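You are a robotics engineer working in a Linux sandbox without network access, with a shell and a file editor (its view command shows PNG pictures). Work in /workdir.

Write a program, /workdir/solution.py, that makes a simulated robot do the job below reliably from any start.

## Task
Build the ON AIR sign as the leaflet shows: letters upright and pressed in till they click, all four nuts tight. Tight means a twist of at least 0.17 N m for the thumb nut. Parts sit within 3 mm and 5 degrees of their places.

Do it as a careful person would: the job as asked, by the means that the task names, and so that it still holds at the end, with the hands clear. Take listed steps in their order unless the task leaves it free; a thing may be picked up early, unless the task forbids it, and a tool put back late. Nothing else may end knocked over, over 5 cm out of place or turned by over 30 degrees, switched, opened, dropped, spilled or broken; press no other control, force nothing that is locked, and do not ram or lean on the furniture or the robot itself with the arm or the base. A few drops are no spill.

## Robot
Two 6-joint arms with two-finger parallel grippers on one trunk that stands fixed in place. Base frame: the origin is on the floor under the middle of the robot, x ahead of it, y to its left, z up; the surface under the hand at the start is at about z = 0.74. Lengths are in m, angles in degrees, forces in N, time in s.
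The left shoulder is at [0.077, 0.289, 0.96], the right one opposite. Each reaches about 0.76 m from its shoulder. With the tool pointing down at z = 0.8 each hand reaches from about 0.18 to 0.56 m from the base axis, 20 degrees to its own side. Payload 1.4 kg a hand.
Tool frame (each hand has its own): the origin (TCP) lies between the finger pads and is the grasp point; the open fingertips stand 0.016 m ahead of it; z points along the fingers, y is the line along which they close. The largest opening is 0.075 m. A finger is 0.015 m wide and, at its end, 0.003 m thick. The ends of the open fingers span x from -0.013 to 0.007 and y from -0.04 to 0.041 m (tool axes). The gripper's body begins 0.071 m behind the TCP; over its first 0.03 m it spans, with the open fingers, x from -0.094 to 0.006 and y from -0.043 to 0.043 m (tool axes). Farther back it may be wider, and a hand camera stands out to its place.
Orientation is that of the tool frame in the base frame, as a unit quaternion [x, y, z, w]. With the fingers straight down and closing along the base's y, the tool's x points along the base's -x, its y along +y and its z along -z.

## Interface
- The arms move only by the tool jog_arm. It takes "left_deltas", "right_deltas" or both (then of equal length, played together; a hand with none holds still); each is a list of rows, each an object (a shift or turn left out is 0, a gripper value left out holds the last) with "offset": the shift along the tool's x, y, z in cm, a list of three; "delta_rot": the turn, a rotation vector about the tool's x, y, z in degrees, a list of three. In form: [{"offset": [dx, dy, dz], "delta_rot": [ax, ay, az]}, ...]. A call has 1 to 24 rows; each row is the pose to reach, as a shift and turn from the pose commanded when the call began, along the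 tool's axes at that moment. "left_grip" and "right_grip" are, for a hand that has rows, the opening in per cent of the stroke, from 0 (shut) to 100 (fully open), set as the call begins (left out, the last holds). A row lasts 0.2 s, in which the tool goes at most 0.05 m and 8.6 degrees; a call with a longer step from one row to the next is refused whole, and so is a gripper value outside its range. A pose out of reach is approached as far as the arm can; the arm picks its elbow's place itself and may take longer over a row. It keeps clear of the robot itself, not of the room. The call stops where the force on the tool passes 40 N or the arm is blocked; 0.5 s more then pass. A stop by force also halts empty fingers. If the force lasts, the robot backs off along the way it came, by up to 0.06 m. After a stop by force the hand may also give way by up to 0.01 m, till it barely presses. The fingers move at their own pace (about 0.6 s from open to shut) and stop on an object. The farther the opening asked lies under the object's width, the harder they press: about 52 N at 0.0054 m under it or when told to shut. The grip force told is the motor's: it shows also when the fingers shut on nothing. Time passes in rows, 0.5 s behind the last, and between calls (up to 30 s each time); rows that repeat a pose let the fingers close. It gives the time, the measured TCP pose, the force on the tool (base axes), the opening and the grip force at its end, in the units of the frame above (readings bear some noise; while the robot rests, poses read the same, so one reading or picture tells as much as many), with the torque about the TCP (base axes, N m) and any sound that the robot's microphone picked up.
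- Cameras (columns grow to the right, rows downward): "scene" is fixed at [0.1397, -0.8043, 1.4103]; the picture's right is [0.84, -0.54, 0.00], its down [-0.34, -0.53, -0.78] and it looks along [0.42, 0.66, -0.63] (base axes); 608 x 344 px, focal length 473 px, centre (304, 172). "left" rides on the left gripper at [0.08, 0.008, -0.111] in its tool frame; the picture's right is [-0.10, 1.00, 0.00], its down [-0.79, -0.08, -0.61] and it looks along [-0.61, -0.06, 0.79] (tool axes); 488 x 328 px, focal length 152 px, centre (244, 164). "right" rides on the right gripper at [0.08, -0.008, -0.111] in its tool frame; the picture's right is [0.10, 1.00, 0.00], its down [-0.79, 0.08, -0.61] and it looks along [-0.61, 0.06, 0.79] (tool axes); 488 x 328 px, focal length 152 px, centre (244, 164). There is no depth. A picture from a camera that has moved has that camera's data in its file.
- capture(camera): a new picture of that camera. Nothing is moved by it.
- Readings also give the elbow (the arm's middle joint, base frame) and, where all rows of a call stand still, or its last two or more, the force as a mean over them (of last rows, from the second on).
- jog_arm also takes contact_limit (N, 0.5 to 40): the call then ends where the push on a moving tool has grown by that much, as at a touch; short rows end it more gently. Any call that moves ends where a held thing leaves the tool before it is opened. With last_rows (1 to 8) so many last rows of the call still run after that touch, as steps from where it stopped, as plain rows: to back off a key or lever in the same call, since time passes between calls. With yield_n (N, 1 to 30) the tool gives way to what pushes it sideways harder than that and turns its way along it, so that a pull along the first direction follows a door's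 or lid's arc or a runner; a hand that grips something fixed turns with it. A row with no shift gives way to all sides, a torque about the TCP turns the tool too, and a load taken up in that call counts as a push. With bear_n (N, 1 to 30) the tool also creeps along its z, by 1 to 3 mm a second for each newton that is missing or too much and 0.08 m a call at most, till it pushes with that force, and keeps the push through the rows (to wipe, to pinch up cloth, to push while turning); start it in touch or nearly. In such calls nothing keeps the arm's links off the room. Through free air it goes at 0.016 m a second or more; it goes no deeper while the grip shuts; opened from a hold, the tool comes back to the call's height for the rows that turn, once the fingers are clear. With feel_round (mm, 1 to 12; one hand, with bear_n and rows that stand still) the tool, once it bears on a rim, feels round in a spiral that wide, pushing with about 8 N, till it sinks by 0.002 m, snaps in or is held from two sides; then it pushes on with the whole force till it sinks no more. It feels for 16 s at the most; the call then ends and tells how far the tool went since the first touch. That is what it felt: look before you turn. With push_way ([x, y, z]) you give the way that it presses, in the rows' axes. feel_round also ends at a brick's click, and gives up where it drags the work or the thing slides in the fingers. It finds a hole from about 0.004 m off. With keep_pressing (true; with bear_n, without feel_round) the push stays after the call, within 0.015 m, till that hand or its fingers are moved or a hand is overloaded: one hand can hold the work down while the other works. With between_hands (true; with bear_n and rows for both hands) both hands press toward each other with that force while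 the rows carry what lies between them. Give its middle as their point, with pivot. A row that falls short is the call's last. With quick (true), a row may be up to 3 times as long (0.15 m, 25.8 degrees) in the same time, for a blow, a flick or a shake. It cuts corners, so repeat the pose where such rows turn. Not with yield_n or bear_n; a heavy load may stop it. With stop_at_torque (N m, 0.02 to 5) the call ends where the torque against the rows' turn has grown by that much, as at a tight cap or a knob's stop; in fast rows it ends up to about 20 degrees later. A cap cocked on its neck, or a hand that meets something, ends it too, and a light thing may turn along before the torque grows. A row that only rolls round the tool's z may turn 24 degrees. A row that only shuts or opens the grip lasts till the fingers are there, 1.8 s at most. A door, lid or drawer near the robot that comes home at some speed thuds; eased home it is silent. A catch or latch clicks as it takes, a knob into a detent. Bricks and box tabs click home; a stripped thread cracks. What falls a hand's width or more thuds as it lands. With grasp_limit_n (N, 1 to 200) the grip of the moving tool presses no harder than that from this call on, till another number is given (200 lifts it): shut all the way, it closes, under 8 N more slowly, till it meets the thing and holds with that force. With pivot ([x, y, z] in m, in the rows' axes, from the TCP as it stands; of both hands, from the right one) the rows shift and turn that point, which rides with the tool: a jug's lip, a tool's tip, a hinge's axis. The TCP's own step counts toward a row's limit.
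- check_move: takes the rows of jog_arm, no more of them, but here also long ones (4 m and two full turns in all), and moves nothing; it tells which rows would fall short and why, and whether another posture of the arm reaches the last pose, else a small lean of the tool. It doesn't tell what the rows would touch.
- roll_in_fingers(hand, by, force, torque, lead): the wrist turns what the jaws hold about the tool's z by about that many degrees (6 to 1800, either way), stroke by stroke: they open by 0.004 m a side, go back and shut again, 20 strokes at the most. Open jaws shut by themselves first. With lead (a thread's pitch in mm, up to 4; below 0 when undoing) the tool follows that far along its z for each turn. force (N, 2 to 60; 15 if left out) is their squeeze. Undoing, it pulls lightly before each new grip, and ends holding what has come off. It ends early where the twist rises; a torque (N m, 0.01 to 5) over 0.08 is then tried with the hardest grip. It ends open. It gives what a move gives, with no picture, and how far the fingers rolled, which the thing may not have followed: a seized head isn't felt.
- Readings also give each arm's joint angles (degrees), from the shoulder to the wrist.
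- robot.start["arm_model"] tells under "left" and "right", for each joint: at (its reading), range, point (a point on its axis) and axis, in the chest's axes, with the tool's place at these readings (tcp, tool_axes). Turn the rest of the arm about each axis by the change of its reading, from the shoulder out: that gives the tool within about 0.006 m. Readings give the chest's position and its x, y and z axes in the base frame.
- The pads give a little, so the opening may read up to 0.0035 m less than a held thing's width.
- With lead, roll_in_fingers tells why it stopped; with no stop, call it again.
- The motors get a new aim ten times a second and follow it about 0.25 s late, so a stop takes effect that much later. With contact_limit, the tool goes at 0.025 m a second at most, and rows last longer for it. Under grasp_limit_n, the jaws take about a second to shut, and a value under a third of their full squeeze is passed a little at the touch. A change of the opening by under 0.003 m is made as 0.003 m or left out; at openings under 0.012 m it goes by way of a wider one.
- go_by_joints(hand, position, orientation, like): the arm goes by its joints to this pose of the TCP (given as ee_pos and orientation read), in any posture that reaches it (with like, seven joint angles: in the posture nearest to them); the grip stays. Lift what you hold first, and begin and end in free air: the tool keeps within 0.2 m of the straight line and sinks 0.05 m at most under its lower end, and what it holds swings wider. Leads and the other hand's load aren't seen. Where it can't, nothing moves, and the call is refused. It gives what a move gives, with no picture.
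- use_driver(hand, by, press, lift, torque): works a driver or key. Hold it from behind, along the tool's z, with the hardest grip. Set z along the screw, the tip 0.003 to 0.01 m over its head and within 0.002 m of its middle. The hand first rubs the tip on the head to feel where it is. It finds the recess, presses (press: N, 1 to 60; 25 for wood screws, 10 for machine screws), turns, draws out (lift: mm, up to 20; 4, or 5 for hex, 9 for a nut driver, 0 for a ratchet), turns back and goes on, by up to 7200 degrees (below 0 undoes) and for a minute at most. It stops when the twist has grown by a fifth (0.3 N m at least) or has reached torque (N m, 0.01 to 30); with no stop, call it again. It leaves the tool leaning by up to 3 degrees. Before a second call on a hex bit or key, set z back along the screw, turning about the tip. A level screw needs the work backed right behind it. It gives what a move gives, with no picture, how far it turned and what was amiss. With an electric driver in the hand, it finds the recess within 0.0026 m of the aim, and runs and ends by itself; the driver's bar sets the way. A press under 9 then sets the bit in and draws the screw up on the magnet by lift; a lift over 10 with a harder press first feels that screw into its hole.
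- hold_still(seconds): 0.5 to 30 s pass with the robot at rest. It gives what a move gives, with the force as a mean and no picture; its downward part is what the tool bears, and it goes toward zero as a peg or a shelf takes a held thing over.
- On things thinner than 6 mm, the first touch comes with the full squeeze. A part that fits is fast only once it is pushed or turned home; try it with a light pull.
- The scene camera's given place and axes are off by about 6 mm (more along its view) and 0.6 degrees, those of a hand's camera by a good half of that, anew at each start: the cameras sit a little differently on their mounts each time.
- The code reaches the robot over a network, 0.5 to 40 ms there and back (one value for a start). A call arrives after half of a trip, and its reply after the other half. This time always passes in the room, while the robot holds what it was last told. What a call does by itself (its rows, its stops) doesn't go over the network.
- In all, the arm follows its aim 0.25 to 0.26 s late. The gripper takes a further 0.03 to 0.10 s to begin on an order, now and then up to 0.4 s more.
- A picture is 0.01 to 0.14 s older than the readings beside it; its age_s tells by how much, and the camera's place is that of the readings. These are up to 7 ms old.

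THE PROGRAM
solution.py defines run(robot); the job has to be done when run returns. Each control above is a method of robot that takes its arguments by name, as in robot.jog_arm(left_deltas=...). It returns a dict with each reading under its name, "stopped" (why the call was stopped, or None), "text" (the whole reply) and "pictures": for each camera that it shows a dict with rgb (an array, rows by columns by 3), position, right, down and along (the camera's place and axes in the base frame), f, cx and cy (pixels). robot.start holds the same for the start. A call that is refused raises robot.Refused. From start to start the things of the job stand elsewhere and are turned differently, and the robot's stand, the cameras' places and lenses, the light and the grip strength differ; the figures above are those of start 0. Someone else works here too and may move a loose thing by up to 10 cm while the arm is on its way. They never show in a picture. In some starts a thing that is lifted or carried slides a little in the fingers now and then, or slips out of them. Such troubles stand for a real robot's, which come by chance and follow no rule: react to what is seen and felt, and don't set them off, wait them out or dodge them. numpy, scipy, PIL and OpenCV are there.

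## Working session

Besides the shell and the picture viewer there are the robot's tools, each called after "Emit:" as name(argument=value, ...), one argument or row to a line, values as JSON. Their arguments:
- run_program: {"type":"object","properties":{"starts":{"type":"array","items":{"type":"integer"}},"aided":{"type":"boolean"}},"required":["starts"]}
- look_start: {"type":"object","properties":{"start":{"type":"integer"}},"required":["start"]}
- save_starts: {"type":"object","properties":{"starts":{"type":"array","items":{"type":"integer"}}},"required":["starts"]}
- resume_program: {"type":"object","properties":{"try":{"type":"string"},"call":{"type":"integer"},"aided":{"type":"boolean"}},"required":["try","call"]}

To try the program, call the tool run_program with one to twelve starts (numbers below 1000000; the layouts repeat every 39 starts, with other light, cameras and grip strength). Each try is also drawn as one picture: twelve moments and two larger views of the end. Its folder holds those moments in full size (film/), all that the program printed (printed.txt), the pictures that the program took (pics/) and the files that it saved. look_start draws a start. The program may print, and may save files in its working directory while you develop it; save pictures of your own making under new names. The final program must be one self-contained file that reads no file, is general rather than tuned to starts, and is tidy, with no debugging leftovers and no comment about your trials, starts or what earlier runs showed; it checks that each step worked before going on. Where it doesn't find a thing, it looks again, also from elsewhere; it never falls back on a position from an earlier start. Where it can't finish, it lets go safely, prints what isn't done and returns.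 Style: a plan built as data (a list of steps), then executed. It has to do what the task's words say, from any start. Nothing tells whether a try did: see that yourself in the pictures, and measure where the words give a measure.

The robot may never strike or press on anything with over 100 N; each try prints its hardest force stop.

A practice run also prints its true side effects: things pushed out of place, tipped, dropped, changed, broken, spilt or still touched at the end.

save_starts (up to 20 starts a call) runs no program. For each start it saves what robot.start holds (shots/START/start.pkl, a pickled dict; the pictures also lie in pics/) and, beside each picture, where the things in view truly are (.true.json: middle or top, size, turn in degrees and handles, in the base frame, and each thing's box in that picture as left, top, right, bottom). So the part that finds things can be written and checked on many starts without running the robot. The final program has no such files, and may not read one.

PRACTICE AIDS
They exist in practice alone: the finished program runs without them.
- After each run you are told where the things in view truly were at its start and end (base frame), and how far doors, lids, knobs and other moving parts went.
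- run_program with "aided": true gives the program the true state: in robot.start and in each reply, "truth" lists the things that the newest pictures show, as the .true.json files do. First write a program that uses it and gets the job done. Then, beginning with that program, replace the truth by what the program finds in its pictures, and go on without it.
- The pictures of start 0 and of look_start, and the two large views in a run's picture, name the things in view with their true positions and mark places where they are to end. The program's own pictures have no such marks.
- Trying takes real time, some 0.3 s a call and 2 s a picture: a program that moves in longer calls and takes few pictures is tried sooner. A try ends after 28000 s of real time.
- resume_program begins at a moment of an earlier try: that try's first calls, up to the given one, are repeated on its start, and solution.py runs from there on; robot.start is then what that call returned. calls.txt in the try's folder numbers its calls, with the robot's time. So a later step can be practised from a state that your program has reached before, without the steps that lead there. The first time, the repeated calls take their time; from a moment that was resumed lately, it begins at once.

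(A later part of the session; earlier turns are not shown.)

```bash
cd /workdir && ls && wc -l src/* && cat src/g_cover.py
```

```text
D.pkl
FE.pkl
R.pkl
S.pkl
W8.pkl
W8b.pkl
__pycache__
a1.py
build.py
c0.py
c1.py
c2.py
c3.py
c4.py
c5.py
c6.py
c7.py
c8.py
c9.py
cal_054_start21.pkl
cal_059_start11.pkl
cal_059_start14.pkl
cal_059_start15.pkl
cal_059_start2.pkl
cal_059_start5.pkl
cal_059_start7.pkl
cal_059_start8.pkl
cal_059_start9.pkl
cl.sh
core.py
dbg.py
dev.py
ds.py
e1.py
e10.py
e11.py
e12.py
e2.py
e3.py
e4.py
e5.py
e6.py
e7.py
e8.py
e9.py
ed.py
f1.py
g0.py
g1.py
g2.py
g3.py
g4.py
g5.py
g6.py
hl.sh
k0.py
kin.py
lay.py
lg.sh
mkshots.py
mont.py
n1.py
n2.py
pic.py
pics
pk.py
pk2.py
q1.py
q2.py
q3.py
q4.py
r1.py
r2.py
r3.py
r4.py
r5.py
rp.py
runs
s0.py
shots
sim.py
sl.sh
sol_071.py
sol_079.py
solution.py
src
src_052
src_054
src_059
src_062
src_065
src_068
src_069
src_070
src_071
src_075
src_079
st.sh
start0
t1.py
t10.py
t2.py
t3.py
t4.py
t5.py
t6.py
t7.py
t8.py
t9.py
tab.py
tv.py
u1.py
u10.py
u11.py
u12.py
u2.py
u3.py
u4.py
u5.py
u6.py
u7.py
u8.py
u9.py
v
w1.py
w10.py
w11.py
w12.py
w13.py
w2.py
w3.py
w4.py
w5.py
w6.py
w7.py
w8.log
w8.py
w8b.py
w9.py
w9b.py
x1.py
x2.py
x3.py
x4.py
x5.py
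x6.py
x7.py
x8.py
x9.py
xc.py
xl.py
xr.py
xs.py
y1.py
z1.py
z10.py
z11.py
z12.py
z13.py
z14.py
z15.py
z16.py
z17.py
z18.py
z19.py
z2.py
z20.py
z21.py
z22.py
z23.py
z24.py
z25.py
z26.py
z27.py
z28.py
z29.py
z3.py
z30.py
z31.py
z32.py
z33.py
z34.py
z35.py
z36.py
z37.py
z38.py
z39.py
z4.py
z40.py
z41.py
z42.py
z43.py
z44.py
z45.py
z46.py
z47.py
z48.py
z49.py
z5.py
z50.py
z51.py
z52.py
z53.py
z54.py
z6.py
z7.py
z8.py
z9.py
   291 src/a_geometry.py
   550 src/b_vision.py
   142 src/b_vision2.py
   327 src/c_arm.py
   256 src/d_bench.py
   170 src/e_route.py
   646 src/f_hands.py
   285 src/g_cover.py
    55 src/h_steps.py
    81 src/i_nuts.py
    43 src/z_plan.py
  2846 total


# ---------------------------------------------------------------------------------------------
# The cover: pinched by its top edge, leant on the far studs, let down on a finger, nudged home
# ---------------------------------------------------------------------------------------------

COVER_BITE = 0.025
COVER_OPENING = 0.036
COVER_EASED = 0.006
PANE_SHADE = 0.72
SLIDES, PULLS = np.unique(np.outer((-1, 1), (0, 0.04, 0.07, 0.15, 0.19, 0.225))), (0, -0.016, 0.016, -0.032, 0.032)
COVER_ON_STUDS = STUD_TOP + COVER_THICKNESS / 2
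COVER_RIM = along(COVER[[1, 3, 7, 5, 1]], 0.02)[0]
NEAR_EDGE = shift(0, COVER[0, Y], COVER[0, Z])
SAFE_TILT = 12
HOLES = np.array([(x, y, -COVER_THICKNESS / 2) for x, y in STUDS])
LEANS, TILTS = np.array([0, 4, 8, 12, 16, 20, 25]), np.array([8, 12, 16, 20, 24, 28, 32])


def cover_holds():
    """Tool poses on the cover's top edge that keep the hand's body off it, and how much each strains the pinch."""
    poses, costs = [], []
    for x, slant, flip in itertools.product(np.arange(-0.12, 0.121, 0.02), range(-80, 81, 10), (0, 180)):
        pose = turn(Z, slant) @ turn(X, -90) @ turn(Z, flip)
        pose = shift(x, COVER[0, 1] + COVER_BITE - carry(pose, FINGER_FACE)[:, 1].max()) @ pose
        balls = carry(pose, HAND_BALLS[:, :3])
        if (norm((np.abs(balls) - COVER[-1]).clip(0)) - HAND_BALLS[:, 3]).min() > 0.004 and pose[1, 3] > COVER[0, 1] - 0.002:
            poses.append(pose)
            costs.append((x / 0.04) ** 2 + abs(slant) / 40)
    return np.array(poses), np.array(costs)


def facing(pose):
    """A pose, or its twin, with the y axis pointing away from the robot."""
    return pose @ turn(Z, 180 * (pose[0, 1] < 0))


def tipped_cover(stand, lean):
    """The cover's pose (or poses) when its stand is tipped toward the robot."""
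    return facing(stand) @ shift(y=STAND[0, 1]) @ turn(X, lean) @ shift(y=-STAND[0, 1]) @ COVER_IN_STAND


def leaning_cover(case, tilt):
    """The cover's pose (or poses) with its far holes over the far studs and its near edge raised."""
    far = STUDS[0][1]
    return facing(case) @ shift(0, far, STUD_TOP) @ turn(X, -tilt) @ shift(0, -far, COVER_THICKNESS / 2)


def bearing(case, hold, tilt, flatter, opening):
    """The tool's pose, still at its first tilt, when the leaning cover has come down to a flatter one and
    has its near edge on the lower finger of the opened jaws."""
    edge = leaning_cover(case, flatter) @ NEAR_EDGE @ turn(X, flatter - tilt)
    return edge @ shift(z=(opening - COVER_THICKNESS) / 2) @ inverse(NEAR_EDGE) @ hold


def letting_down(case, hold, tilt, steeper, bite=COVER_BITE):
    """The tool's poses when, with open jaws, the lower finger has let the cover down flat, has sunk from
    under it, and has been drawn out while turning `steeper`."""
    flat, level = bearing(case, hold, tilt, 0, STROKE), leaning_cover(case, 0)
    tip = level @ NEAR_EDGE @ turn(X, -tilt) @ shift(y=bite)
    away = shift(*-(bite * np.cos(np.radians(tilt)) + 0.007) * level[:3, Y])
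    return flat, shift(z=-0.008) @ flat, shift(z=-0.008) @ away @ tip @ turn(X, -steeper) @ inverse(tip) @ flat


def cover_costs(hands, arm, tools, opening):
    return hands.costs(arm, tools, opening, "cover", (0.001, 0.012, 2.2))


def laying_ways(hands, arm, holds):
    """For each hold, the cost of laying the cover with it, the tilt and how much steeper the hand leaves."""
    case, steepers = hands.bench.case, np.array([0, 12, 24, 36])
    lean = cover_costs(hands, arm, leaning_cover(case, TILTS)[:, None] @ holds, COVER_THICKNESS) + (TILTS[:, None] / 16) ** 3
    costs = np.full((len(TILTS), len(steepers), len(holds)), np.inf)
    for index, tilt in enumerate(TILTS):
        useful = np.isfinite(lean[index])
        if useful.any():
            ways = np.array([letting_down(case, holds[useful], tilt, steeper) for steeper in steepers])
            sunk, out = (cover_costs(hands, arm, tools, STROKE) for tools in (ways[0, 1], ways[:, 2]))
            costs[index][:, useful] = lean[index, useful] + 0.5 * (sunk + out) + steepers[:, None] / 24
    tilt, steeper = np.unravel_index(costs.reshape(-1, len(holds)).argmin(axis=0), costs.shape[:2])
    return costs.min(axis=(0, 1)), TILTS[tilt], steepers[steeper]


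def taking_way(hands):
    """The arm that takes the cover, its hold, how far it has to tip the stand to reach, and how it lays it."""
    (holds, hold_costs), ways = cover_holds(), []
    for arm in hands.arms:
        pinched = tipped_cover(hands.bench.stand, LEANS)[:, None] @ holds
        met = pinched.copy()
        met[..., :3, 3] = place_of(pinched[0])
        take = cover_costs(hands, arm, met, COVER_OPENING) + (LEANS[:, None] / 6) ** 1.5
        take += 0.5 * strain(arm.joints_for(shift(-0.006, 0, 0.025) @ met))
        useful = np.flatnonzero(np.isfinite(take.min(axis=0)))
        if len(useful):
            costs, tilts, steepers = laying_ways(hands, arm, holds[useful])
            costs += take.min(axis=0)[useful] + hold_costs[useful]
            best = costs.argmin()
            ways.append((costs[best], arm, holds[useful[best]], LEANS[take[:, useful[best]].argmin()], (tilts[best], steepers[best])))
    cost, *way = min(ways, key=lambda way: way[0], default=[np.inf])
    if not np.isfinite(cost):
        raise Setback("the cover cannot be reached")
    return way


def see_cover(hands, arm, expected):
    """The pose of the cover, over the case or on it, in the case's frame. `expected` is in that frame too."""
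    view, other = arm.picture(), hands.other(arm)
    hand = [carry(other.tool, shape) for shape in [on_finger(FINGER, sign, other.opening) for sign in (-1, 1)] + [GRIPPER_BODY]]
    fits = []
    for x, y in itertools.product((0, -0.012, 0.012, -0.024, 0.024), (0, -0.012, 0.012)):
        start = hands.bench.case @ expected @ shift(x, y)
        fits.append(fit_cover(view, PANE, start, spread(0.008, (5, 2, 3)), hand, (8, 5, 3, 2, 1.5), PANE_SHADE))
        if fits[0].share() > 0.85:
            break
    fit = max(fits, key=lambda fit: fit.agreed.sum())
    if fit.agreed.sum() < 35 or fit.share() < 0.6:
        raise Setback("the cover is not seen where it should be")
    seen = inverse(view.tool) @ fit.pose
    case = hands.bench.see_case(arm, view, hand, fit.pose)
    return inverse(hands.bench.case if case is None else case) @ view.tool @ seen


def pinch_cover(hands, arm, hold, lean):
    """Shuts the fingers on the top edge of the standing cover."""
    bench = hands.bench
    pinched = tipped_cover(bench.stand, lean) @ hold
    met = frame(pinched[:3, :3], place_of(tipped_cover(bench.stand, 0) @ hold))
    above = arm.way_up(arm.joints_for(met), met[2, 3] + 0.04)
    hands.travel(arm, above[-1], COVER_OPENING)
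    before = bench.stand
    if not bench.see_stand([hands.watch(carry(before @ COVER_IN_STAND, COVER_RIM), [hands.other(arm)]).picture()]):
        raise Setback("the cover is not where it was")
    if flat_gap(before, bench.stand) > 0.008:
        raise Setback("the cover has been moved")
    hands.rest(hands.other(arm))
    arm.follow(above[::-1])
    arm.follow(arm.line(pinched), opening=0, rest=3, grasp_limit_n=200)
    if not 0.001 < arm.opening < 0.008:
        raise Setback("the cover is not in the fingers")


def shifting_ways(hands):
    """The ways to pull the standing cover across with its stand and then slide it along, that touch nothing else.
    Each is a cost, the arm, its hold, and how far the cover has then been slid and the stand moved in all."""
    bench, (holds, hold_costs) = hands.bench, cover_holds()
    things = [(bench.case, CASE), (bench.leaflet, LEAFLET)] + [(part.pose, shape_of(part.kind)) for part in bench.loose]
    things = spatial.KDTree(np.vstack([carry(pose, surface_points(corners, 0.005))[:, :2] for pose, corners in things]))
    blocks = carry(bench.rack, np.vstack([surface_points(piece) for piece in STAND_PIECES]))
    edge, tools = carry(bench.stand @ COVER_IN_STAND, COVER_RIM), tipped_cover(bench.stand, 0) @ holds

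    def costs_after(by):
        return np.array([cover_costs(hands, arm, shift(*by) @ tools, COVER_OPENING) +
                         0.5 * strain(arm.joints_for(shift(*by + (-0.006, 0, 0.025)) @ tools)) for arm in hands.arms])

    at_first = costs_after(np.zeros(3)) + hold_costs
    for slid, moved in itertools.product(np.outer(SLIDES, bench.stand[:3, X]), np.outer(PULLS, bench.stand[:3, Y])):
        pull, by = moved - bench.moved, moved - bench.moved + slid - bench.slid
        swept = [np.vstack([blocks, edge]) + way for way in np.linspace(0, pull, 4)] + [edge + way for way in np.linspace(pull, by, 12)]
        gaps, costs = [things.query(points[:, :2])[0].min() for points in swept], at_first + costs_after(by)
        if norm(by) > 0.01 and min(gaps) >= min(gaps[0] - 0.001, 0.008) and np.isfinite(costs.min()):
            yield costs.min() / 4 + 30 * norm(by), *hands.cheapest(costs, holds, ""), slid, moved


def make_room(hands, trouble):
    """Shifts the standing cover if that lessens some trouble, given as a function. Tells whether it did."""
    bench, least, best = hands.bench, trouble() - 3, None
    before = bench.stand, bench.slid, bench.moved
    for cost, arm, hold, slid, moved in list(shifting_ways(hands)) if bench.cover_in_stand else ():
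        bench.shift_cover(slid, moved)
        cost += trouble()
        bench.stand, bench.slid, bench.moved = before
        if cost < least:
            least, best = cost, (arm, hold, slid, moved)
    if best is None:
        return False
    arm, hold, slid, moved = best
    pinch_cover(hands, arm, hold, 0)
    start, pull, by = arm.tool, moved - bench.moved, moved - bench.moved + slid - bench.slid
    for way in (np.zeros(3), pull, by):
        arm.glide(shift(*way[:2], COVER_EASED) @ start, pace=0.15, rest=2)
    arm.glide(shift(*by) @ start)
    bench.shift_cover(slid, moved)
    arm.grip(COVER_OPENING)
    arm.rise(0.04)
    hands.rest(arm)
    bench.see_stand([hands.watch(carry(bench.stand @ COVER_IN_STAND, COVER_RIM), hands.arms).picture()])
    return True


def take_cover(hands):
    """Draws the cover out of its stand."""
    arm, hold, lean, laying = taking_way(hands)
    pinch_cover(hands, arm, hold, lean)
    arm.load, hands.bench.cover_in_stand = Load("cover", inverse(hold), COVER_THICKNESS, laying=laying), False
    arm.rise(0.035)


def lay_cover(hands, arm):
    """Leans the held cover on the far studs, bears down and eases the jaws so that it flattens while still
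    wedged in them, opens them to let it down, and draws the lower finger out."""
    bench, watcher, (tilt, steeper) = hands.bench, hands.other(arm), arm.load.laying
    hands.travel(arm, arm.joints_for(shift(z=0.022) @ leaning_cover(bench.case, tilt) @ inverse(arm.load.pose)))
    hands.watch(carry(arm.tool @ arm.load.pose, COVER_RIM), [watcher])
    for height, tolerance in ((0.012, 0.004), (0.005, 0.0015)):
        cover = see_cover(hands, watcher, inverse(bench.case) @ arm.tool @ arm.load.pose)
        arm.load.pose = inverse(arm.tool) @ bench.case @ cover
        hold = inverse(arm.load.pose)
        Descent(arm, shift(z=height) @ leaning_cover(bench.case, tilt) @ hold, carry(arm.load.pose, HOLES)).alight((tolerance, 0.003))
    hands.rest(watcher)
    bite, flatter = max(COVER_BITE, carry(hold, FINGER_FACE)[:, Y].max() - COVER[0, Y]), min(tilt, SAFE_TILT)
    wedge = COVER_THICKNESS + bite * np.tan(np.radians(tilt - flatter))
    wedged, (flat, sunk, out) = bearing(bench.case, hold, tilt, flatter, wedge), letting_down(bench.case, hold, tilt, steeper, bite)
    arm.glide(shift(z=-0.002) @ leaning_cover(bench.case, tilt) @ hold)
    arm.glide(shift(z=-0.002) @ wedged, trust=0.0)
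    for opening, pose in zip(np.linspace(max(wedge, 0.012), STROKE, 4), [wedged, *between(wedged, flat, 3)]):
        arm.follow([arm.joints_for(pose)], trust=0.0, opening=opening)
    arm.load, bench.cover = None, shift(z=COVER_ON_STUDS)
    arm.glide(sunk)
    arm.glide(out)
    arm.rise(0.05)


def hole_errors(cover):
    """For a cover's pose in the case's frame, the way from each hole to its seat on a stud."""
    return HOLES * (1, 1, 0) + (0, 0, COVER_SEAT) - carry(cover, HOLES)


def nudge_cover(hands, holes, way, beyond):
    """Pushes the cover's edge with the side of the fingertips, one way along an axis of the case, until
    some of its holes have dropped or gone a little beyond their studs."""
    bench, depth = hands.bench, 0.008
    edge = carry(bench.case @ bench.cover, np.where(way, -way * COVER[-1], HOLES[holes].mean(axis=0) * (0.9, 0.9, -1)))
    ahead = bench.case[:3, :3] @ way
    tips = carry(PRESSES, np.vstack([on_finger(FINGER_BALLS[:, :3], sign, 0) for sign in (-1, 1)]))
    tools = PRESSES.copy()
    tools[:, :3, 3] += edge - (0, 0, depth) - np.outer(np.where(tips[..., 2] < depth + 0.002, tips @ ahead, -1).max(axis=1) + 0.009, ahead)
    costs = [hands.press_costs(arm, tools) + PRESS_TILTS / 15 for arm in hands.arms]
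    arm, tool = hands.cheapest(costs, tools, "the cover's edge cannot be reached")
    hands.travel(arm, hands.hover(arm, tool, 0.03), 0.0)
    watcher = hands.watch(carry(bench.case @ bench.cover, COVER_RIM), [hands.other(arm)])
    arm.glide(tool)
    arm.glide(shift(*(0.004 * ahead)) @ tool)
    per_metre = (arm.joints_for(shift(*(0.01 * ahead)) @ tool) - arm.joints_for(tool)) / 0.01
    for _ in range(16):
        bench.cover = see_cover(hands, watcher, bench.cover)
        errors = hole_errors(bench.cover)[holes].mean(axis=0)
        left = errors @ way + beyond
        if left < 0.0004 or errors[2] > -0.005 or place_of(arm.tool - tool) @ ahead > 0.035:
            break
        arm.send([arm.joints + arm.lead + per_metre * np.clip(0.6 * left, 0.001, 0.005)])
    arm.glide(shift(*(-0.004 * ahead)) @ arm.tool)
    arm.follow(arm.way_up(arm.joints, tool[2, 3] + 0.03))
    bench.cover = see_cover(hands, watcher, bench.cover)
    hands.rest(watcher)


def seat_cover(hands):
    """Nudges the cover wherever it still lies on a stud, until its holes have dropped over all four."""
    bench = hands.bench
    for arm in hands.arms:
        hands.rest(arm)
    expected = shift(z=COVER_ON_STUDS) if bench.cover is None else bench.cover
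    bench.cover = see_cover(hands, hands.watch(carry(bench.case @ expected, COVER_RIM), hands.arms), expected)
    for _ in range(14):
        errors = hole_errors(bench.cover)
        if np.abs(errors[:, Z]).max() < 0.005 and norm(errors[:, :2]).max() < 0.008:
            return
        raised = errors[:, 2] < errors[:, 2].min() + 0.006
        ends = [raised & (side * HOLES[:, 0] > 0) for side in (-1, 1)]
        choices = [(raised, X)] + [(end, Y) for end in ends if end.any()]
        holes, axis = max(choices, key=lambda choice: abs(errors[choice[0], choice[1]].mean()))
        error = errors[holes, axis].mean()
        nudge_cover(hands, holes, np.sign(error) * np.eye(3)[axis], 0.001 * (abs(error) < 0.001))
    raise Setback("the cover does not drop over the studs")


def fit_cover_on_studs(hands):
    """Brings the cover from wherever it is to its seat on the sleeves."""
    if hands.bench.cover_in_stand:
        take_cover(hands)
    for arm in hands.arms:
        if arm.load:
            lay_cover(hands, arm)
    seat_cover(hands)
    hands.bench.see_empty_stand([hands.look(hands.watch(carry(hands.bench.rack, STAND), hands.arms))[0]])
```

```bash
cd /workdir && cat src/d_bench.py src/h_steps.py src/i_nuts.py src/z_plan.py
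```

```text
# ---------------------------------------------------------------------------------------------
# What is known of the table, kept up to date from the pictures
# ---------------------------------------------------------------------------------------------

def shape_of(kind):
    """The corners of a box round a part."""
    if kind in RINGS:
        ring = RINGS[kind]
        return box_corners((-ring.radius, -ring.radius, 0), (ring.radius, ring.radius, ring.height))
    return COVER if kind == "cover" else TILE * (1, 1, 1.35)


def radius_of(kind):
    return RINGS[kind].radius if kind in RINGS else norm(TILE[-1, :2])


BACKDROP = box_corners((0, -1, 0), (0.3, 1, 0.5))


@dataclass(eq=False)
class Part:
    """A part, the sharpness of the view that told its pose, how often it was seen, whether it may not stand
    upright on the table, and whether its way up is unknown. A fitted part's pose is in the case's frame."""
    kind: str
    pose: np.ndarray
    sharpness: float = 0.0
    sightings: int = 1
    astray: bool = False
    doubtful: bool = False

    @property
    def middle(self):
        return carry(self.pose, shape_of(self.kind).mean(axis=0))


class Bench:
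    """`stand` is the pose on the table under the standing cover's middle, `slid` how far the cover has been slid
    along its stand and `moved` how far the stand has been. `missing` tells where rings were lost, and
    `decoys` what has looked like a ring but was none."""

    def __init__(self, arms):
        self.calibration = Calibration(arms)
        self.case = None
        self.stand = None
        self.slid, self.moved = np.zeros(3), np.zeros(3)
        self.leaflet = None
        self.cover_in_stand = True
        self.cover = None
        self.loose = []
        self.fitted = []
        self.missing = collections.defaultdict(list)
        self.decoys = collections.defaultdict(list)
        self.surveyed = False
        self.unpressed = False
        self.bare = None
        self.depth = 0.0

    @property
    def letters(self):
        return [part.kind for part in self.fitted if part.kind in POCKETS]

    @property
    def rack(self):
        """The pose of the stand itself."""
        return shift(*-self.slid) @ self.stand

    def fitted_at(self, kind, seat):
        return next((part for part in self.fitted if part.kind == kind and flat_gap(part.pose, seat) < 0.01), None)

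    def fixtures(self, but=None):
        """Case, studs, fitted parts and stand, each as a pose and the corners of a box."""
        things = [(self.case, CASE)] + [(self.case @ shift(*xy), STUD) for xy in STUDS]
        things += [(self.case @ part.pose, shape_of(part.kind)) for part in self.fitted if part is not but]
        if self.cover is not None and but != "cover":
            things.append((self.case @ self.cover, COVER))
        return things + [(self.rack, piece) for piece in STAND_PIECES if self.stand is not None]

    def shift_cover(self, slid, moved):
        self.stand, self.slid, self.moved = shift(*slid - self.slid + moved - self.moved) @ self.stand, slid, moved

    def veils(self):
        """The corners of the cover while it is in its stand."""
        return [carry(self.stand @ COVER_IN_STAND, COVER)] if self.cover_in_stand and self.stand is not None else []

    def obstacles(self, but=None):
        if self.case is None:
            return []
        things = self.fixtures(but) + [(part.pose, shape_of(part.kind)) for part in self.loose if part is not but]
        if self.cover_in_stand and self.stand is not None and but != "cover":
            things.append((self.stand @ COVER_IN_STAND, COVER + 0.004 * np.sign(COVER)))
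        things += [(self.leaflet, LEAFLET)] * (self.leaflet is not None)
        return things + [(shift(self.depth + 0.04, 0, TABLE) @ turn(Y, 30), BACKDROP)]

    def room_at(self, spots, but=None):
        """How far spots on the table (x and y) lie from the nearest thing."""
        things = [carry(pose, surface_points(corners, 0.01))[:, :2] for pose, corners in self.obstacles(but)[:-1]]
        return np.minimum(spatial.KDTree(np.vstack(things)).query(spots)[0], self.depth + 0.05 - spots[..., 0])

    def level_at(self, spots):
        """The height of what a ring would come to rest on at spots (x and y)."""
        tops = [(self.rack, STAND_BAR), (self.case, CASE)]
        tops += [(self.case @ part.pose, TILE * (1, 1, 1.15)) for part in self.fitted if part.kind in POCKETS]
        level = np.full(spots.shape[:-1], TABLE)
        for pose, corners in tops + ([] if self.cover is None else [(self.case @ self.cover, COVER)]):
            level[(np.abs((spots - pose[:2, 3]) @ pose[:2, :2]) < corners[-1, :2]).all(axis=-1)] = pose[2, 3] + corners[-1, 2]
        return level

    def see_case(self, arm, view, hiding=(), cover=None):
        """Fits the case where a view shows enough of it, and returns its pose as that view has it."""
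        cover = self.case @ self.cover if cover is None and self.cover is not None else cover
        covered = cover is not None
        others = list(hiding) + [carry(self.case @ part.pose, shape_of(part.kind)) for part in self.fitted if part.kind in RINGS]
        others += [carry(cover, strip) for strip in BORDER if covered] + self.veils()
        doubt = self.calibration.doubt(arm, view) * 4 + spread((0.002, 0.002, 3e-4), (0.05, 0.05, 0.5))
        reaches = (12, 8, 5, 3, 2, 1.5) if doubt[:3, :3].trace() > 0.008 ** 2 else (5, 3, 2, 1.5)
        fit = fit_case(view, self.calibration.case, doubt, self.letters, others, reaches, covered)
        if fit.seen.sum() < 24 or view.sharpness(place_of(fit.pose)) < 0.15:
            return None
        if min(fit.share(), fit.share(slice(1, None)) if fit.seen[1:].sum() >= 12 else 1) < (0.5 if covered else 0.65):
            doubt = doubt + spread((0.006, 0.006, 0), (0, 0, 2))
            fit = max((fit_case(view, self.calibration.case @ shift(*by), doubt, self.letters, others, (12, 8, 5, 3, 2, 1.5), covered)
                       for by in np.vstack([np.zeros(3), circle(0.004, 0, 4), circle(0.012, 0, 4)])), key=lambda fit: fit.agreed.sum())
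            if fit.share() < 0.8:
                fit = find_case(view, 0.1, self.letters) if fit.seen[1:].sum() > 24 else None
            if fit is None:
                return None
        stayed, slid = self.calibration.surprise(arm, view, fit)
        if stayed > 5.5:
            slight = norm(carry(fit.pose, CASE) - carry(self.calibration.case, CASE)).max() < 0.015 and fit.share() > 0.85
            if slid > 7 or (fit.agreed[1:].sum() < 20 and not slight):
                return None
            self.calibration.loosen_case(*(0.006, 1.5) if slight else (0.05, 20, fit.pose))
        pose = self.calibration.update(arm, view, fit)
        self.case = self.calibration.case
        return pose

    def see_parts(self, view, forget=True):
        """Notes the loose parts in a view, and may forget those that it plainly does not show."""
        shapes = [carry(*thing) for thing in self.fixtures()] + [carry(self.leaflet @ shift(z=0.04), LEAFLET[:4])]
        clear = view.hiding(shapes)
        found = find_tiles(view, [letter for letter in POCKETS if letter not in self.letters], clear)
        tiles = found + [(part.kind, part.pose) for part in self.loose if part.kind in POCKETS and
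                         part.kind not in dict(found)]
        clear_of_tiles = view.hiding(shapes + [carry(pose, TILE) for _, pose in tiles])
        wanted = [kind for kind in RINGS if sum(part.kind == kind for part in self.fitted) < len(STUDS)]
        unseen = list(self.loose)
        for kind in wanted:
            found += find_rings(view, kind, clear_of_tiles, [part.pose for part in unseen if part.kind == kind and
                                                             part.sightings > 1 and not part.astray])
        for kind, pose in found:
            sharpness = view.sharpness(place_of(pose))
            twins = [part for part in unseen if part.kind == kind and flat_gap(part.pose, pose) < 0.016]
            if not twins:
                fallen = self.surveyed and kind in RINGS
                self.loose.append(Part(kind, pose, sharpness, astray=fallen, doubtful=fallen))
                continue
            part = min(twins, key=lambda twin: flat_gap(twin.pose, pose))
            unseen.remove(part)
            part.sightings += 1
            if (sharpness > 0.7 * part.sharpness or sharpness > 0.5) and not part.astray:
                part.pose, part.sharpness = pose, sharpness
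        clear = view.hiding(shapes + self.veils())
        for part in [part for part in unseen if forget and not (part.astray and part.sightings > 1)]:
            plain = view.sees(view.project(carry(part.pose, shape_of(part.kind))), clear, 8).all()
            if plain and view.sharpness(place_of(part.pose)) > min(0.4, max(0.27, part.sharpness)):
                part.sightings = min(part.sightings - 1, 1) if view.sharpness(place_of(part.pose)) < 0.6 else 0
        self.loose = [part for part in self.loose if part.sightings > 0]
        self.depth = max([self.depth] + [part.pose[0, 3] for part in self.loose if part.sightings > 1])

    def see_studs(self, looks):
        """Notes the rings on the studs that most of these views, each with its case, show."""
        kind, height = ("sleeve", CASE_TOP) if self.cover is None else ("nut", THREAD_START)
        for stud, place in enumerate(STUDS):
            votes = [ring_on_stud(kind, stud, *look) for look in looks]
            if votes.count(True) > 2 * votes.count(False) + 1 and not self.fitted_at(kind, shift(*place)):
                self.fitted.append(Part(kind, shift(*place, height)))

    def see_stray_tiles(self, views):
        """Notes the tiles that are missing from the table and that these views show elsewhere."""
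        sure = [part.kind for part in self.loose if part.sightings > 1] + self.letters
        strays = {}
        for view in views:
            for kind, pose in find_tiles(view, [letter for letter in POCKETS if letter not in sure], view.gripper, True):
                strays.setdefault(kind, []).append(Part(kind, pose, view.sharpness(place_of(pose)), 2, astray=True, doubtful=True))
        strays = [max(parts, key=lambda part: part.sharpness) for parts in strays.values()]
        strays = [part for part in strays if part.pose[2, 3] > TABLE + 0.008]
        self.loose = [part for part in self.loose if part.kind not in [stray.kind for stray in strays]] + strays

    def ring_spots(self, views, kind):
        """These views with masks of what is known, and the other places in them that look like a ring of a kind."""
        rings = [(part.kind, part.pose) for part in self.loose if not part.doubtful]
        rings += [(part.kind, self.case @ part.pose) for part in self.fitted if part.kind in RINGS]
        shapes = [carry(pose, shape_of(other)) for other, pose in rings] + [carry(self.case @ shift(*xy), STUD * (2, 2, 1)) for xy in STUDS]
        shapes += [carry(self.rack, piece) for piece in STAND_PIECES] + [carry(self.leaflet @ shift(z=0.04), LEAFLET[:4])]
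        looks = [(view, view.hiding(shapes)) for view in views]
        right, left = self.bare[:, Y].min() - 0.02, self.bare[:, Y].max() + 0.02
        return looks, [(spot, score) for spot, score in stray_spots(looks, kind, self.level_at) if right < spot[Y] < left]

    def at_stud(self, point):
        return norm(carry(inverse(self.case), point)[:2] - STUDS).min() < 0.011

    def see_stray_ring(self, views, kind):
        """If a ring of a kind is missing, notes what in these views is likeliest to be it."""
        def likelihood(spot, score):
            way = min((norm(spot[:2] - place) for place in self.missing[kind]), default=0)
            return score - min(3 * way, 0.5) - sum(weight for decoy, weight in self.decoys[kind] if norm((spot - decoy)[:2]) < 0.018)

        guesses = [(part.middle, 0.9) for part in self.loose if part.kind == kind and part.doubtful]
        self.loose = [part for part in self.loose if part.kind != kind or not part.doubtful]
        if sum(part.kind == kind for part in self.loose + self.fitted) >= len(STUDS):
            return
        (looks, spots), strays = self.ring_spots(views, kind), []
        for spot, score in sorted(guesses + spots, key=lambda pair: -likelihood(*pair))[:6]:
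            plain = [view for view, hidden in looks if view.sees(view.project(spot), hidden, 3)]
            pose, unexplained = see_tumbled(sorted(plain, key=lambda view: -view.sharpness(spot))[:2], kind, spot, self.level_at)
            stray = Part(kind, pose, sightings=2, astray=True, doubtful=True)
            strays += [(likelihood(spot, score) - unexplained, stray)] * (pose is not None and not self.at_stud(stray.middle))
        if strays:
            self.loose.append(max(strays, key=lambda pair: pair[0])[1])

    def fit_stand(self, views, pose):
        """Moves the stand from a pose until its cover fits these views. Returns how many marks agree, and the pose."""
        covariance, agreed = spread((0.012, 3e-4, 0.006), (0.2, 2, 0.1)), 0
        for view in views:
            hiding = [carry(self.case, CASE), carry(shift(*-self.slid) @ pose, STAND)]
            fit = fit_cover(view, COVER, pose @ COVER_IN_STAND, covariance + spread(3e-4, 0.05), hiding, (5, 3, 2, 1.5))
            if fit.agreed.sum() >= 15 and fit.share() > 0.4:
                pose = shift(*place_of(fit.pose)[:2], TABLE) @ turn(Z, yaw_of(fit.pose))
                covariance = inverse(inverse(covariance) + 0.1 * fit.information)
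                agreed += fit.agreed.sum()
        return agreed, pose

    def see_stand(self, views):
        """Finds the cover in its stand where it was or, with several views, anywhere. Tells whether it did."""
        starts = [self.stand, find_stand(views) if len(views) > 1 else None]
        agreed, pose = max((self.fit_stand(views, start) for start in starts if start is not None), key=lambda fit: fit[0], default=(0, None))
        if agreed >= 25:
            self.stand, self.depth = pose, max(self.depth, carry(pose, COVER)[:, 0].max())
        return agreed >= 25

    def see_empty_stand(self, views):
        """Finds the stand once the cover is out: it may have been dragged along a little."""
        others = [carry(self.case, CASE)] + ([] if self.cover is None else [carry(self.case @ self.cover, COVER)])
        self.stand, self.slid = find_empty_stand(views, self.rack, others), np.zeros(3)

    def see_table(self, views):
        """Maps where these views show bare table."""
        plans = [Plan(view, TABLE, 0.005) for view in views]
        bare = np.zeros(plans[0].seen.shape, bool)
        for plan in plans:
            rgb = plan.draw(plan.view.rgb)
            bare |= plan.seen & (rgb.min(axis=2) > 0.62) & (np.ptp(rgb, axis=2) < 0.1)
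        room = ndimage.distance_transform_edt(np.pad(bare, 1))[1:-1, 1:-1] * plans[0].cell
        self.bare = plans[0].low + 4 * plans[0].cell * np.argwhere(room[::4, ::4] > 0.04)


# ---------------------------------------------------------------------------------------------
# The steps of the leaflet
# ---------------------------------------------------------------------------------------------

def press_letter(hands, seat):
    """Presses the shut fingertips on the middle of a tile, harder and harder, until it clicks."""
    top = shift(z=TUBE_HEIGHT + TUBE_WIDTH / 2) @ seat
    point = place_of(hands.bench.case @ top)
    costs = [hands.press_costs(arm, shift(*point) @ PRESSES) + PRESS_TILTS / 8 + 20 * norm(point - foot_of(arm.side)) for arm in hands.arms]
    arm, press = hands.cheapest(costs, PRESSES, "the tile cannot be reached")
    hands.travel(arm, hands.hover(arm, shift(*point) @ press, 0.02), 0.0)
    point = place_of(hands.look(arm)[1] @ top)
    Descent(arm, shift(*point) @ press).touch(0.0025)
    start, per_newton = arm.joints, arm.give_under(np.array([0, 0, -1]), point)
    steady = min(28, MOST_GIVE / np.abs(per_newton[1]))
    for force in (*np.linspace(12, steady, 5), steady + 10):
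        if hands.clicked or not arm.send([start + force * per_newton], rest=2):
            break
    arm.send([start])
    arm.rise(0.03)


def fit_letter(hands, letter):
    """Sets a tile into its pocket and presses it until it clicks."""
    bench, seat = hands.bench, shift(POCKETS[letter], 0, POCKET_FLOOR)
    if not hands.clicked and not bench.unpressed:
        arm, twin = hands.fetch(letter, seat)
        hands.lower(arm, twin, CASE_TOP - POCKET_FLOOR)
        hands.release(arm)
    bench.loose, bench.unpressed = [part for part in bench.loose if part.kind != letter], True
    if not hands.clicked:
        press_letter(hands, seat)
    bench.unpressed = False
    if not hands.clicked:
        raise Setback(f"the {letter} has not clicked")
    bench.fitted.append(Part(letter, seat))
    for arm in hands.arms:
        arm.heard_click = False


def fit_sleeve(hands, stud):
    """Slides a sleeve down a stud, unless one is there already."""
    if hands.bench.fitted_at("sleeve", shift(*STUDS[stud])):
        return
    arm, seat = hands.fetch("sleeve", shift(*STUDS[stud], CASE_TOP))
    hands.lower(arm, seat, STUD_TOP - CASE_TOP)
    arm.glide(shift(z=TABLE + CASE_TOP + 0.002 - (arm.tool @ arm.load.pose)[2, 3]) @ arm.tool)
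    hands.release(arm)
    if not ring_on_stud("sleeve", stud, *hands.look(arm)):
        watcher = hands.watch(carry(hands.bench.case @ seat, shape_of("sleeve")), [arm])
        if ring_on_stud("sleeve", stud, *hands.look(watcher)) is False:
            raise Setback("the sleeve is not on its stud")
    hands.bench.fitted.append(Part("sleeve", seat))


# ---------------------------------------------------------------------------------------------
# The thumb nuts: set on a stud's plain tip, run down stroke by stroke, then twisted tight
# ---------------------------------------------------------------------------------------------

STROKE_STEP = 7.2
TURNING_OPENING = 2 * RINGS["nut"].radius + 0.012
FREE_TURN = 360 * (THREAD_START - NUT_SEAT) / THREAD_PITCH
RUNNING_GRIP = 20
SNUG, TIGHT = 0.12, 0.28


def turning_way(hands, nut):
    """The arm that can best turn a nut on its stud, and its tool's poses along one stroke in the case's frame."""
    yaws, ways = np.arange(180, -180, -STROKE_STEP), []
    for arm, hold in itertools.product(hands.arms, holds_of("nut")):
        tools = nut.pose @ shift(z=-hold.lift) @ turn(Z, yaws) @ hold.pose
        costs = hands.costs(arm, hands.bench.case @ tools, TURNING_OPENING, nut, (0.002, 0.005, 1))
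        for steps in range(4, 21, 2):
            spans = (np.arange(len(yaws))[:, None] + np.arange(steps + 1)) % len(yaws)
            worst = costs[spans].max(axis=1)
            ways.append((worst.min() + len(yaws) / steps + abs(hold.pitch) / 5, arm, tools[spans[worst.argmin()]]))
    cost, *way = min(ways, key=lambda way: way[0])
    if not np.isfinite(cost):
        raise Setback("the nut cannot be turned where it is")
    return way


def turn_stroke(arm, tools, twists, by_feel):
    """Turns the gripped nut along a stroke, by feel in short steps if it may seat, and notes the twists
    on it. Returns the number of steps that were made."""
    path, made = arm.joints_for(shift(z=-0.0007) @ tools[1:]), 0
    while made < len(path) and (not made or twists[-1] < TIGHT):
        ahead = path[made:made + (len(path) if not by_feel else 2 if max(twists) < SNUG else 1)]
        if not arm.follow(ahead, trust=0.0, rest=1 + by_feel):
            raise Setback("the fingers were stopped while turning the nut")
        made += len(ahead)
        twists.append(arm.twist)
    return made


def tighten_nut(hands, nut, free_turn):
    """Turns a nut, after `free_turn` degrees by feel, until it has twice borne the twist that makes it tight."""
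    arm, stroke = turning_way(hands, nut)
    hands.travel(arm, hands.hover(arm, hands.bench.case @ stroke[0], 0.025), TURNING_OPENING)
    tools, turned, twists, firm = hands.look(arm)[1] @ stroke, 0.0, [0.0], 0
    arm.glide(tools[0])
    while turned < 1.5 * FREE_TURN:
        if (arm.miss(tools[0]) > 0.003).any() and not Descent(arm, tools[0]).alight((0.002, 0.002)):
            raise Setback("the fingers do not come round the nut")
        by_feel = turned + STROKE_STEP * len(tools) > free_turn or max(twists) > SNUG
        arm.grip(0, 200 if by_feel else RUNNING_GRIP)
        if abs(arm.opening - 2 * RINGS["nut"].radius) > 0.005:
            hands.bench.fitted.remove(nut)
            raise Setback("there is no nut between the fingers")
        made = turn_stroke(arm, tools, twists, by_feel)
        turned += STROKE_STEP * made
        firm = firm + 1 if twists[-1] >= TIGHT else 0
        arm.grip(TURNING_OPENING)
        if firm == 2:
            return arm.rise(0.03)
        arm.lead = arm.lead.clip(-LAG, LAG)
        arm.follow(arm.joints_for(tools[made - 1::-1]))
    raise Setback("the nut does not get tight")


def fit_nut(hands, stud):
    """Sets a nut on a stud, unless one is there already, and tightens it."""
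    seat = shift(*STUDS[stud], THREAD_START)
    nut, free_turn = hands.bench.fitted_at("nut", seat), 0.0
    if nut is None:
        arm, seat = hands.fetch("nut", seat)
        past_thread_start = THREAD_START - STUD_TOP - 0.0035
        if hands.lower(arm, seat, STUD_TOP - THREAD_START).sink((-0.008, -0.011), past_thread_start) < past_thread_start:
            arm.load.pose = arm.load.felt = arm.load.pose @ shift(z=RINGS["nut"].height) @ turn(Y, 180)
            raise Setback("the nut slides over the thread: it is upside down")
        hands.release(arm)
        nut, free_turn = Part("nut", seat), 0.95 * FREE_TURN
        hands.bench.fitted.append(nut)
    tighten_nut(hands, nut, free_turn)


# ---------------------------------------------------------------------------------------------
# The plan, in the order of the leaflet
# ---------------------------------------------------------------------------------------------

@dataclass(frozen=True)
class Step:
    title: str
    action: object
    arguments: tuple = ()


PLAN = ([Step("find the case and the parts", Hands.survey)] +
        [Step(f"press in the letter {letter}", fit_letter, (letter,)) for letter in POCKETS] +
        [Step(f"put a sleeve on stud {stud + 1}", fit_sleeve, (stud,)) for stud in range(len(STUDS))] +
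        [Step("lay the cover over the studs", fit_cover_on_studs)] +
        [Step(f"tighten a nut on stud {stud + 1}", fit_nut, (stud,)) for stud in range(len(STUDS))])
TRIES = 12


def carry_out(hands, step):
    """Tries a step, and after each setback frees the hands and looks round again. Tells whether it was done."""
    for attempt in range(TRIES):
        try:
            if attempt:
                hands.recover()
            step.action(hands, *step.arguments)
            return True
        except (Setback, hands.robot.Refused, ValueError) as setback:
            print(f"Setback ({step.title}): {setback}")
    return False


def run(robot):
    hands, left = Hands(robot), list(PLAN)
    while left and carry_out(hands, left[0]):
        left.pop(0)
    try:
        hands.finish()
    except (Setback, robot.Refused, ValueError) as setback:
        print(f"The hands are not back at rest: {setback}")
    print("Not done: " + "; ".join(step.title for step in left) if left else "The sign is built.")
```

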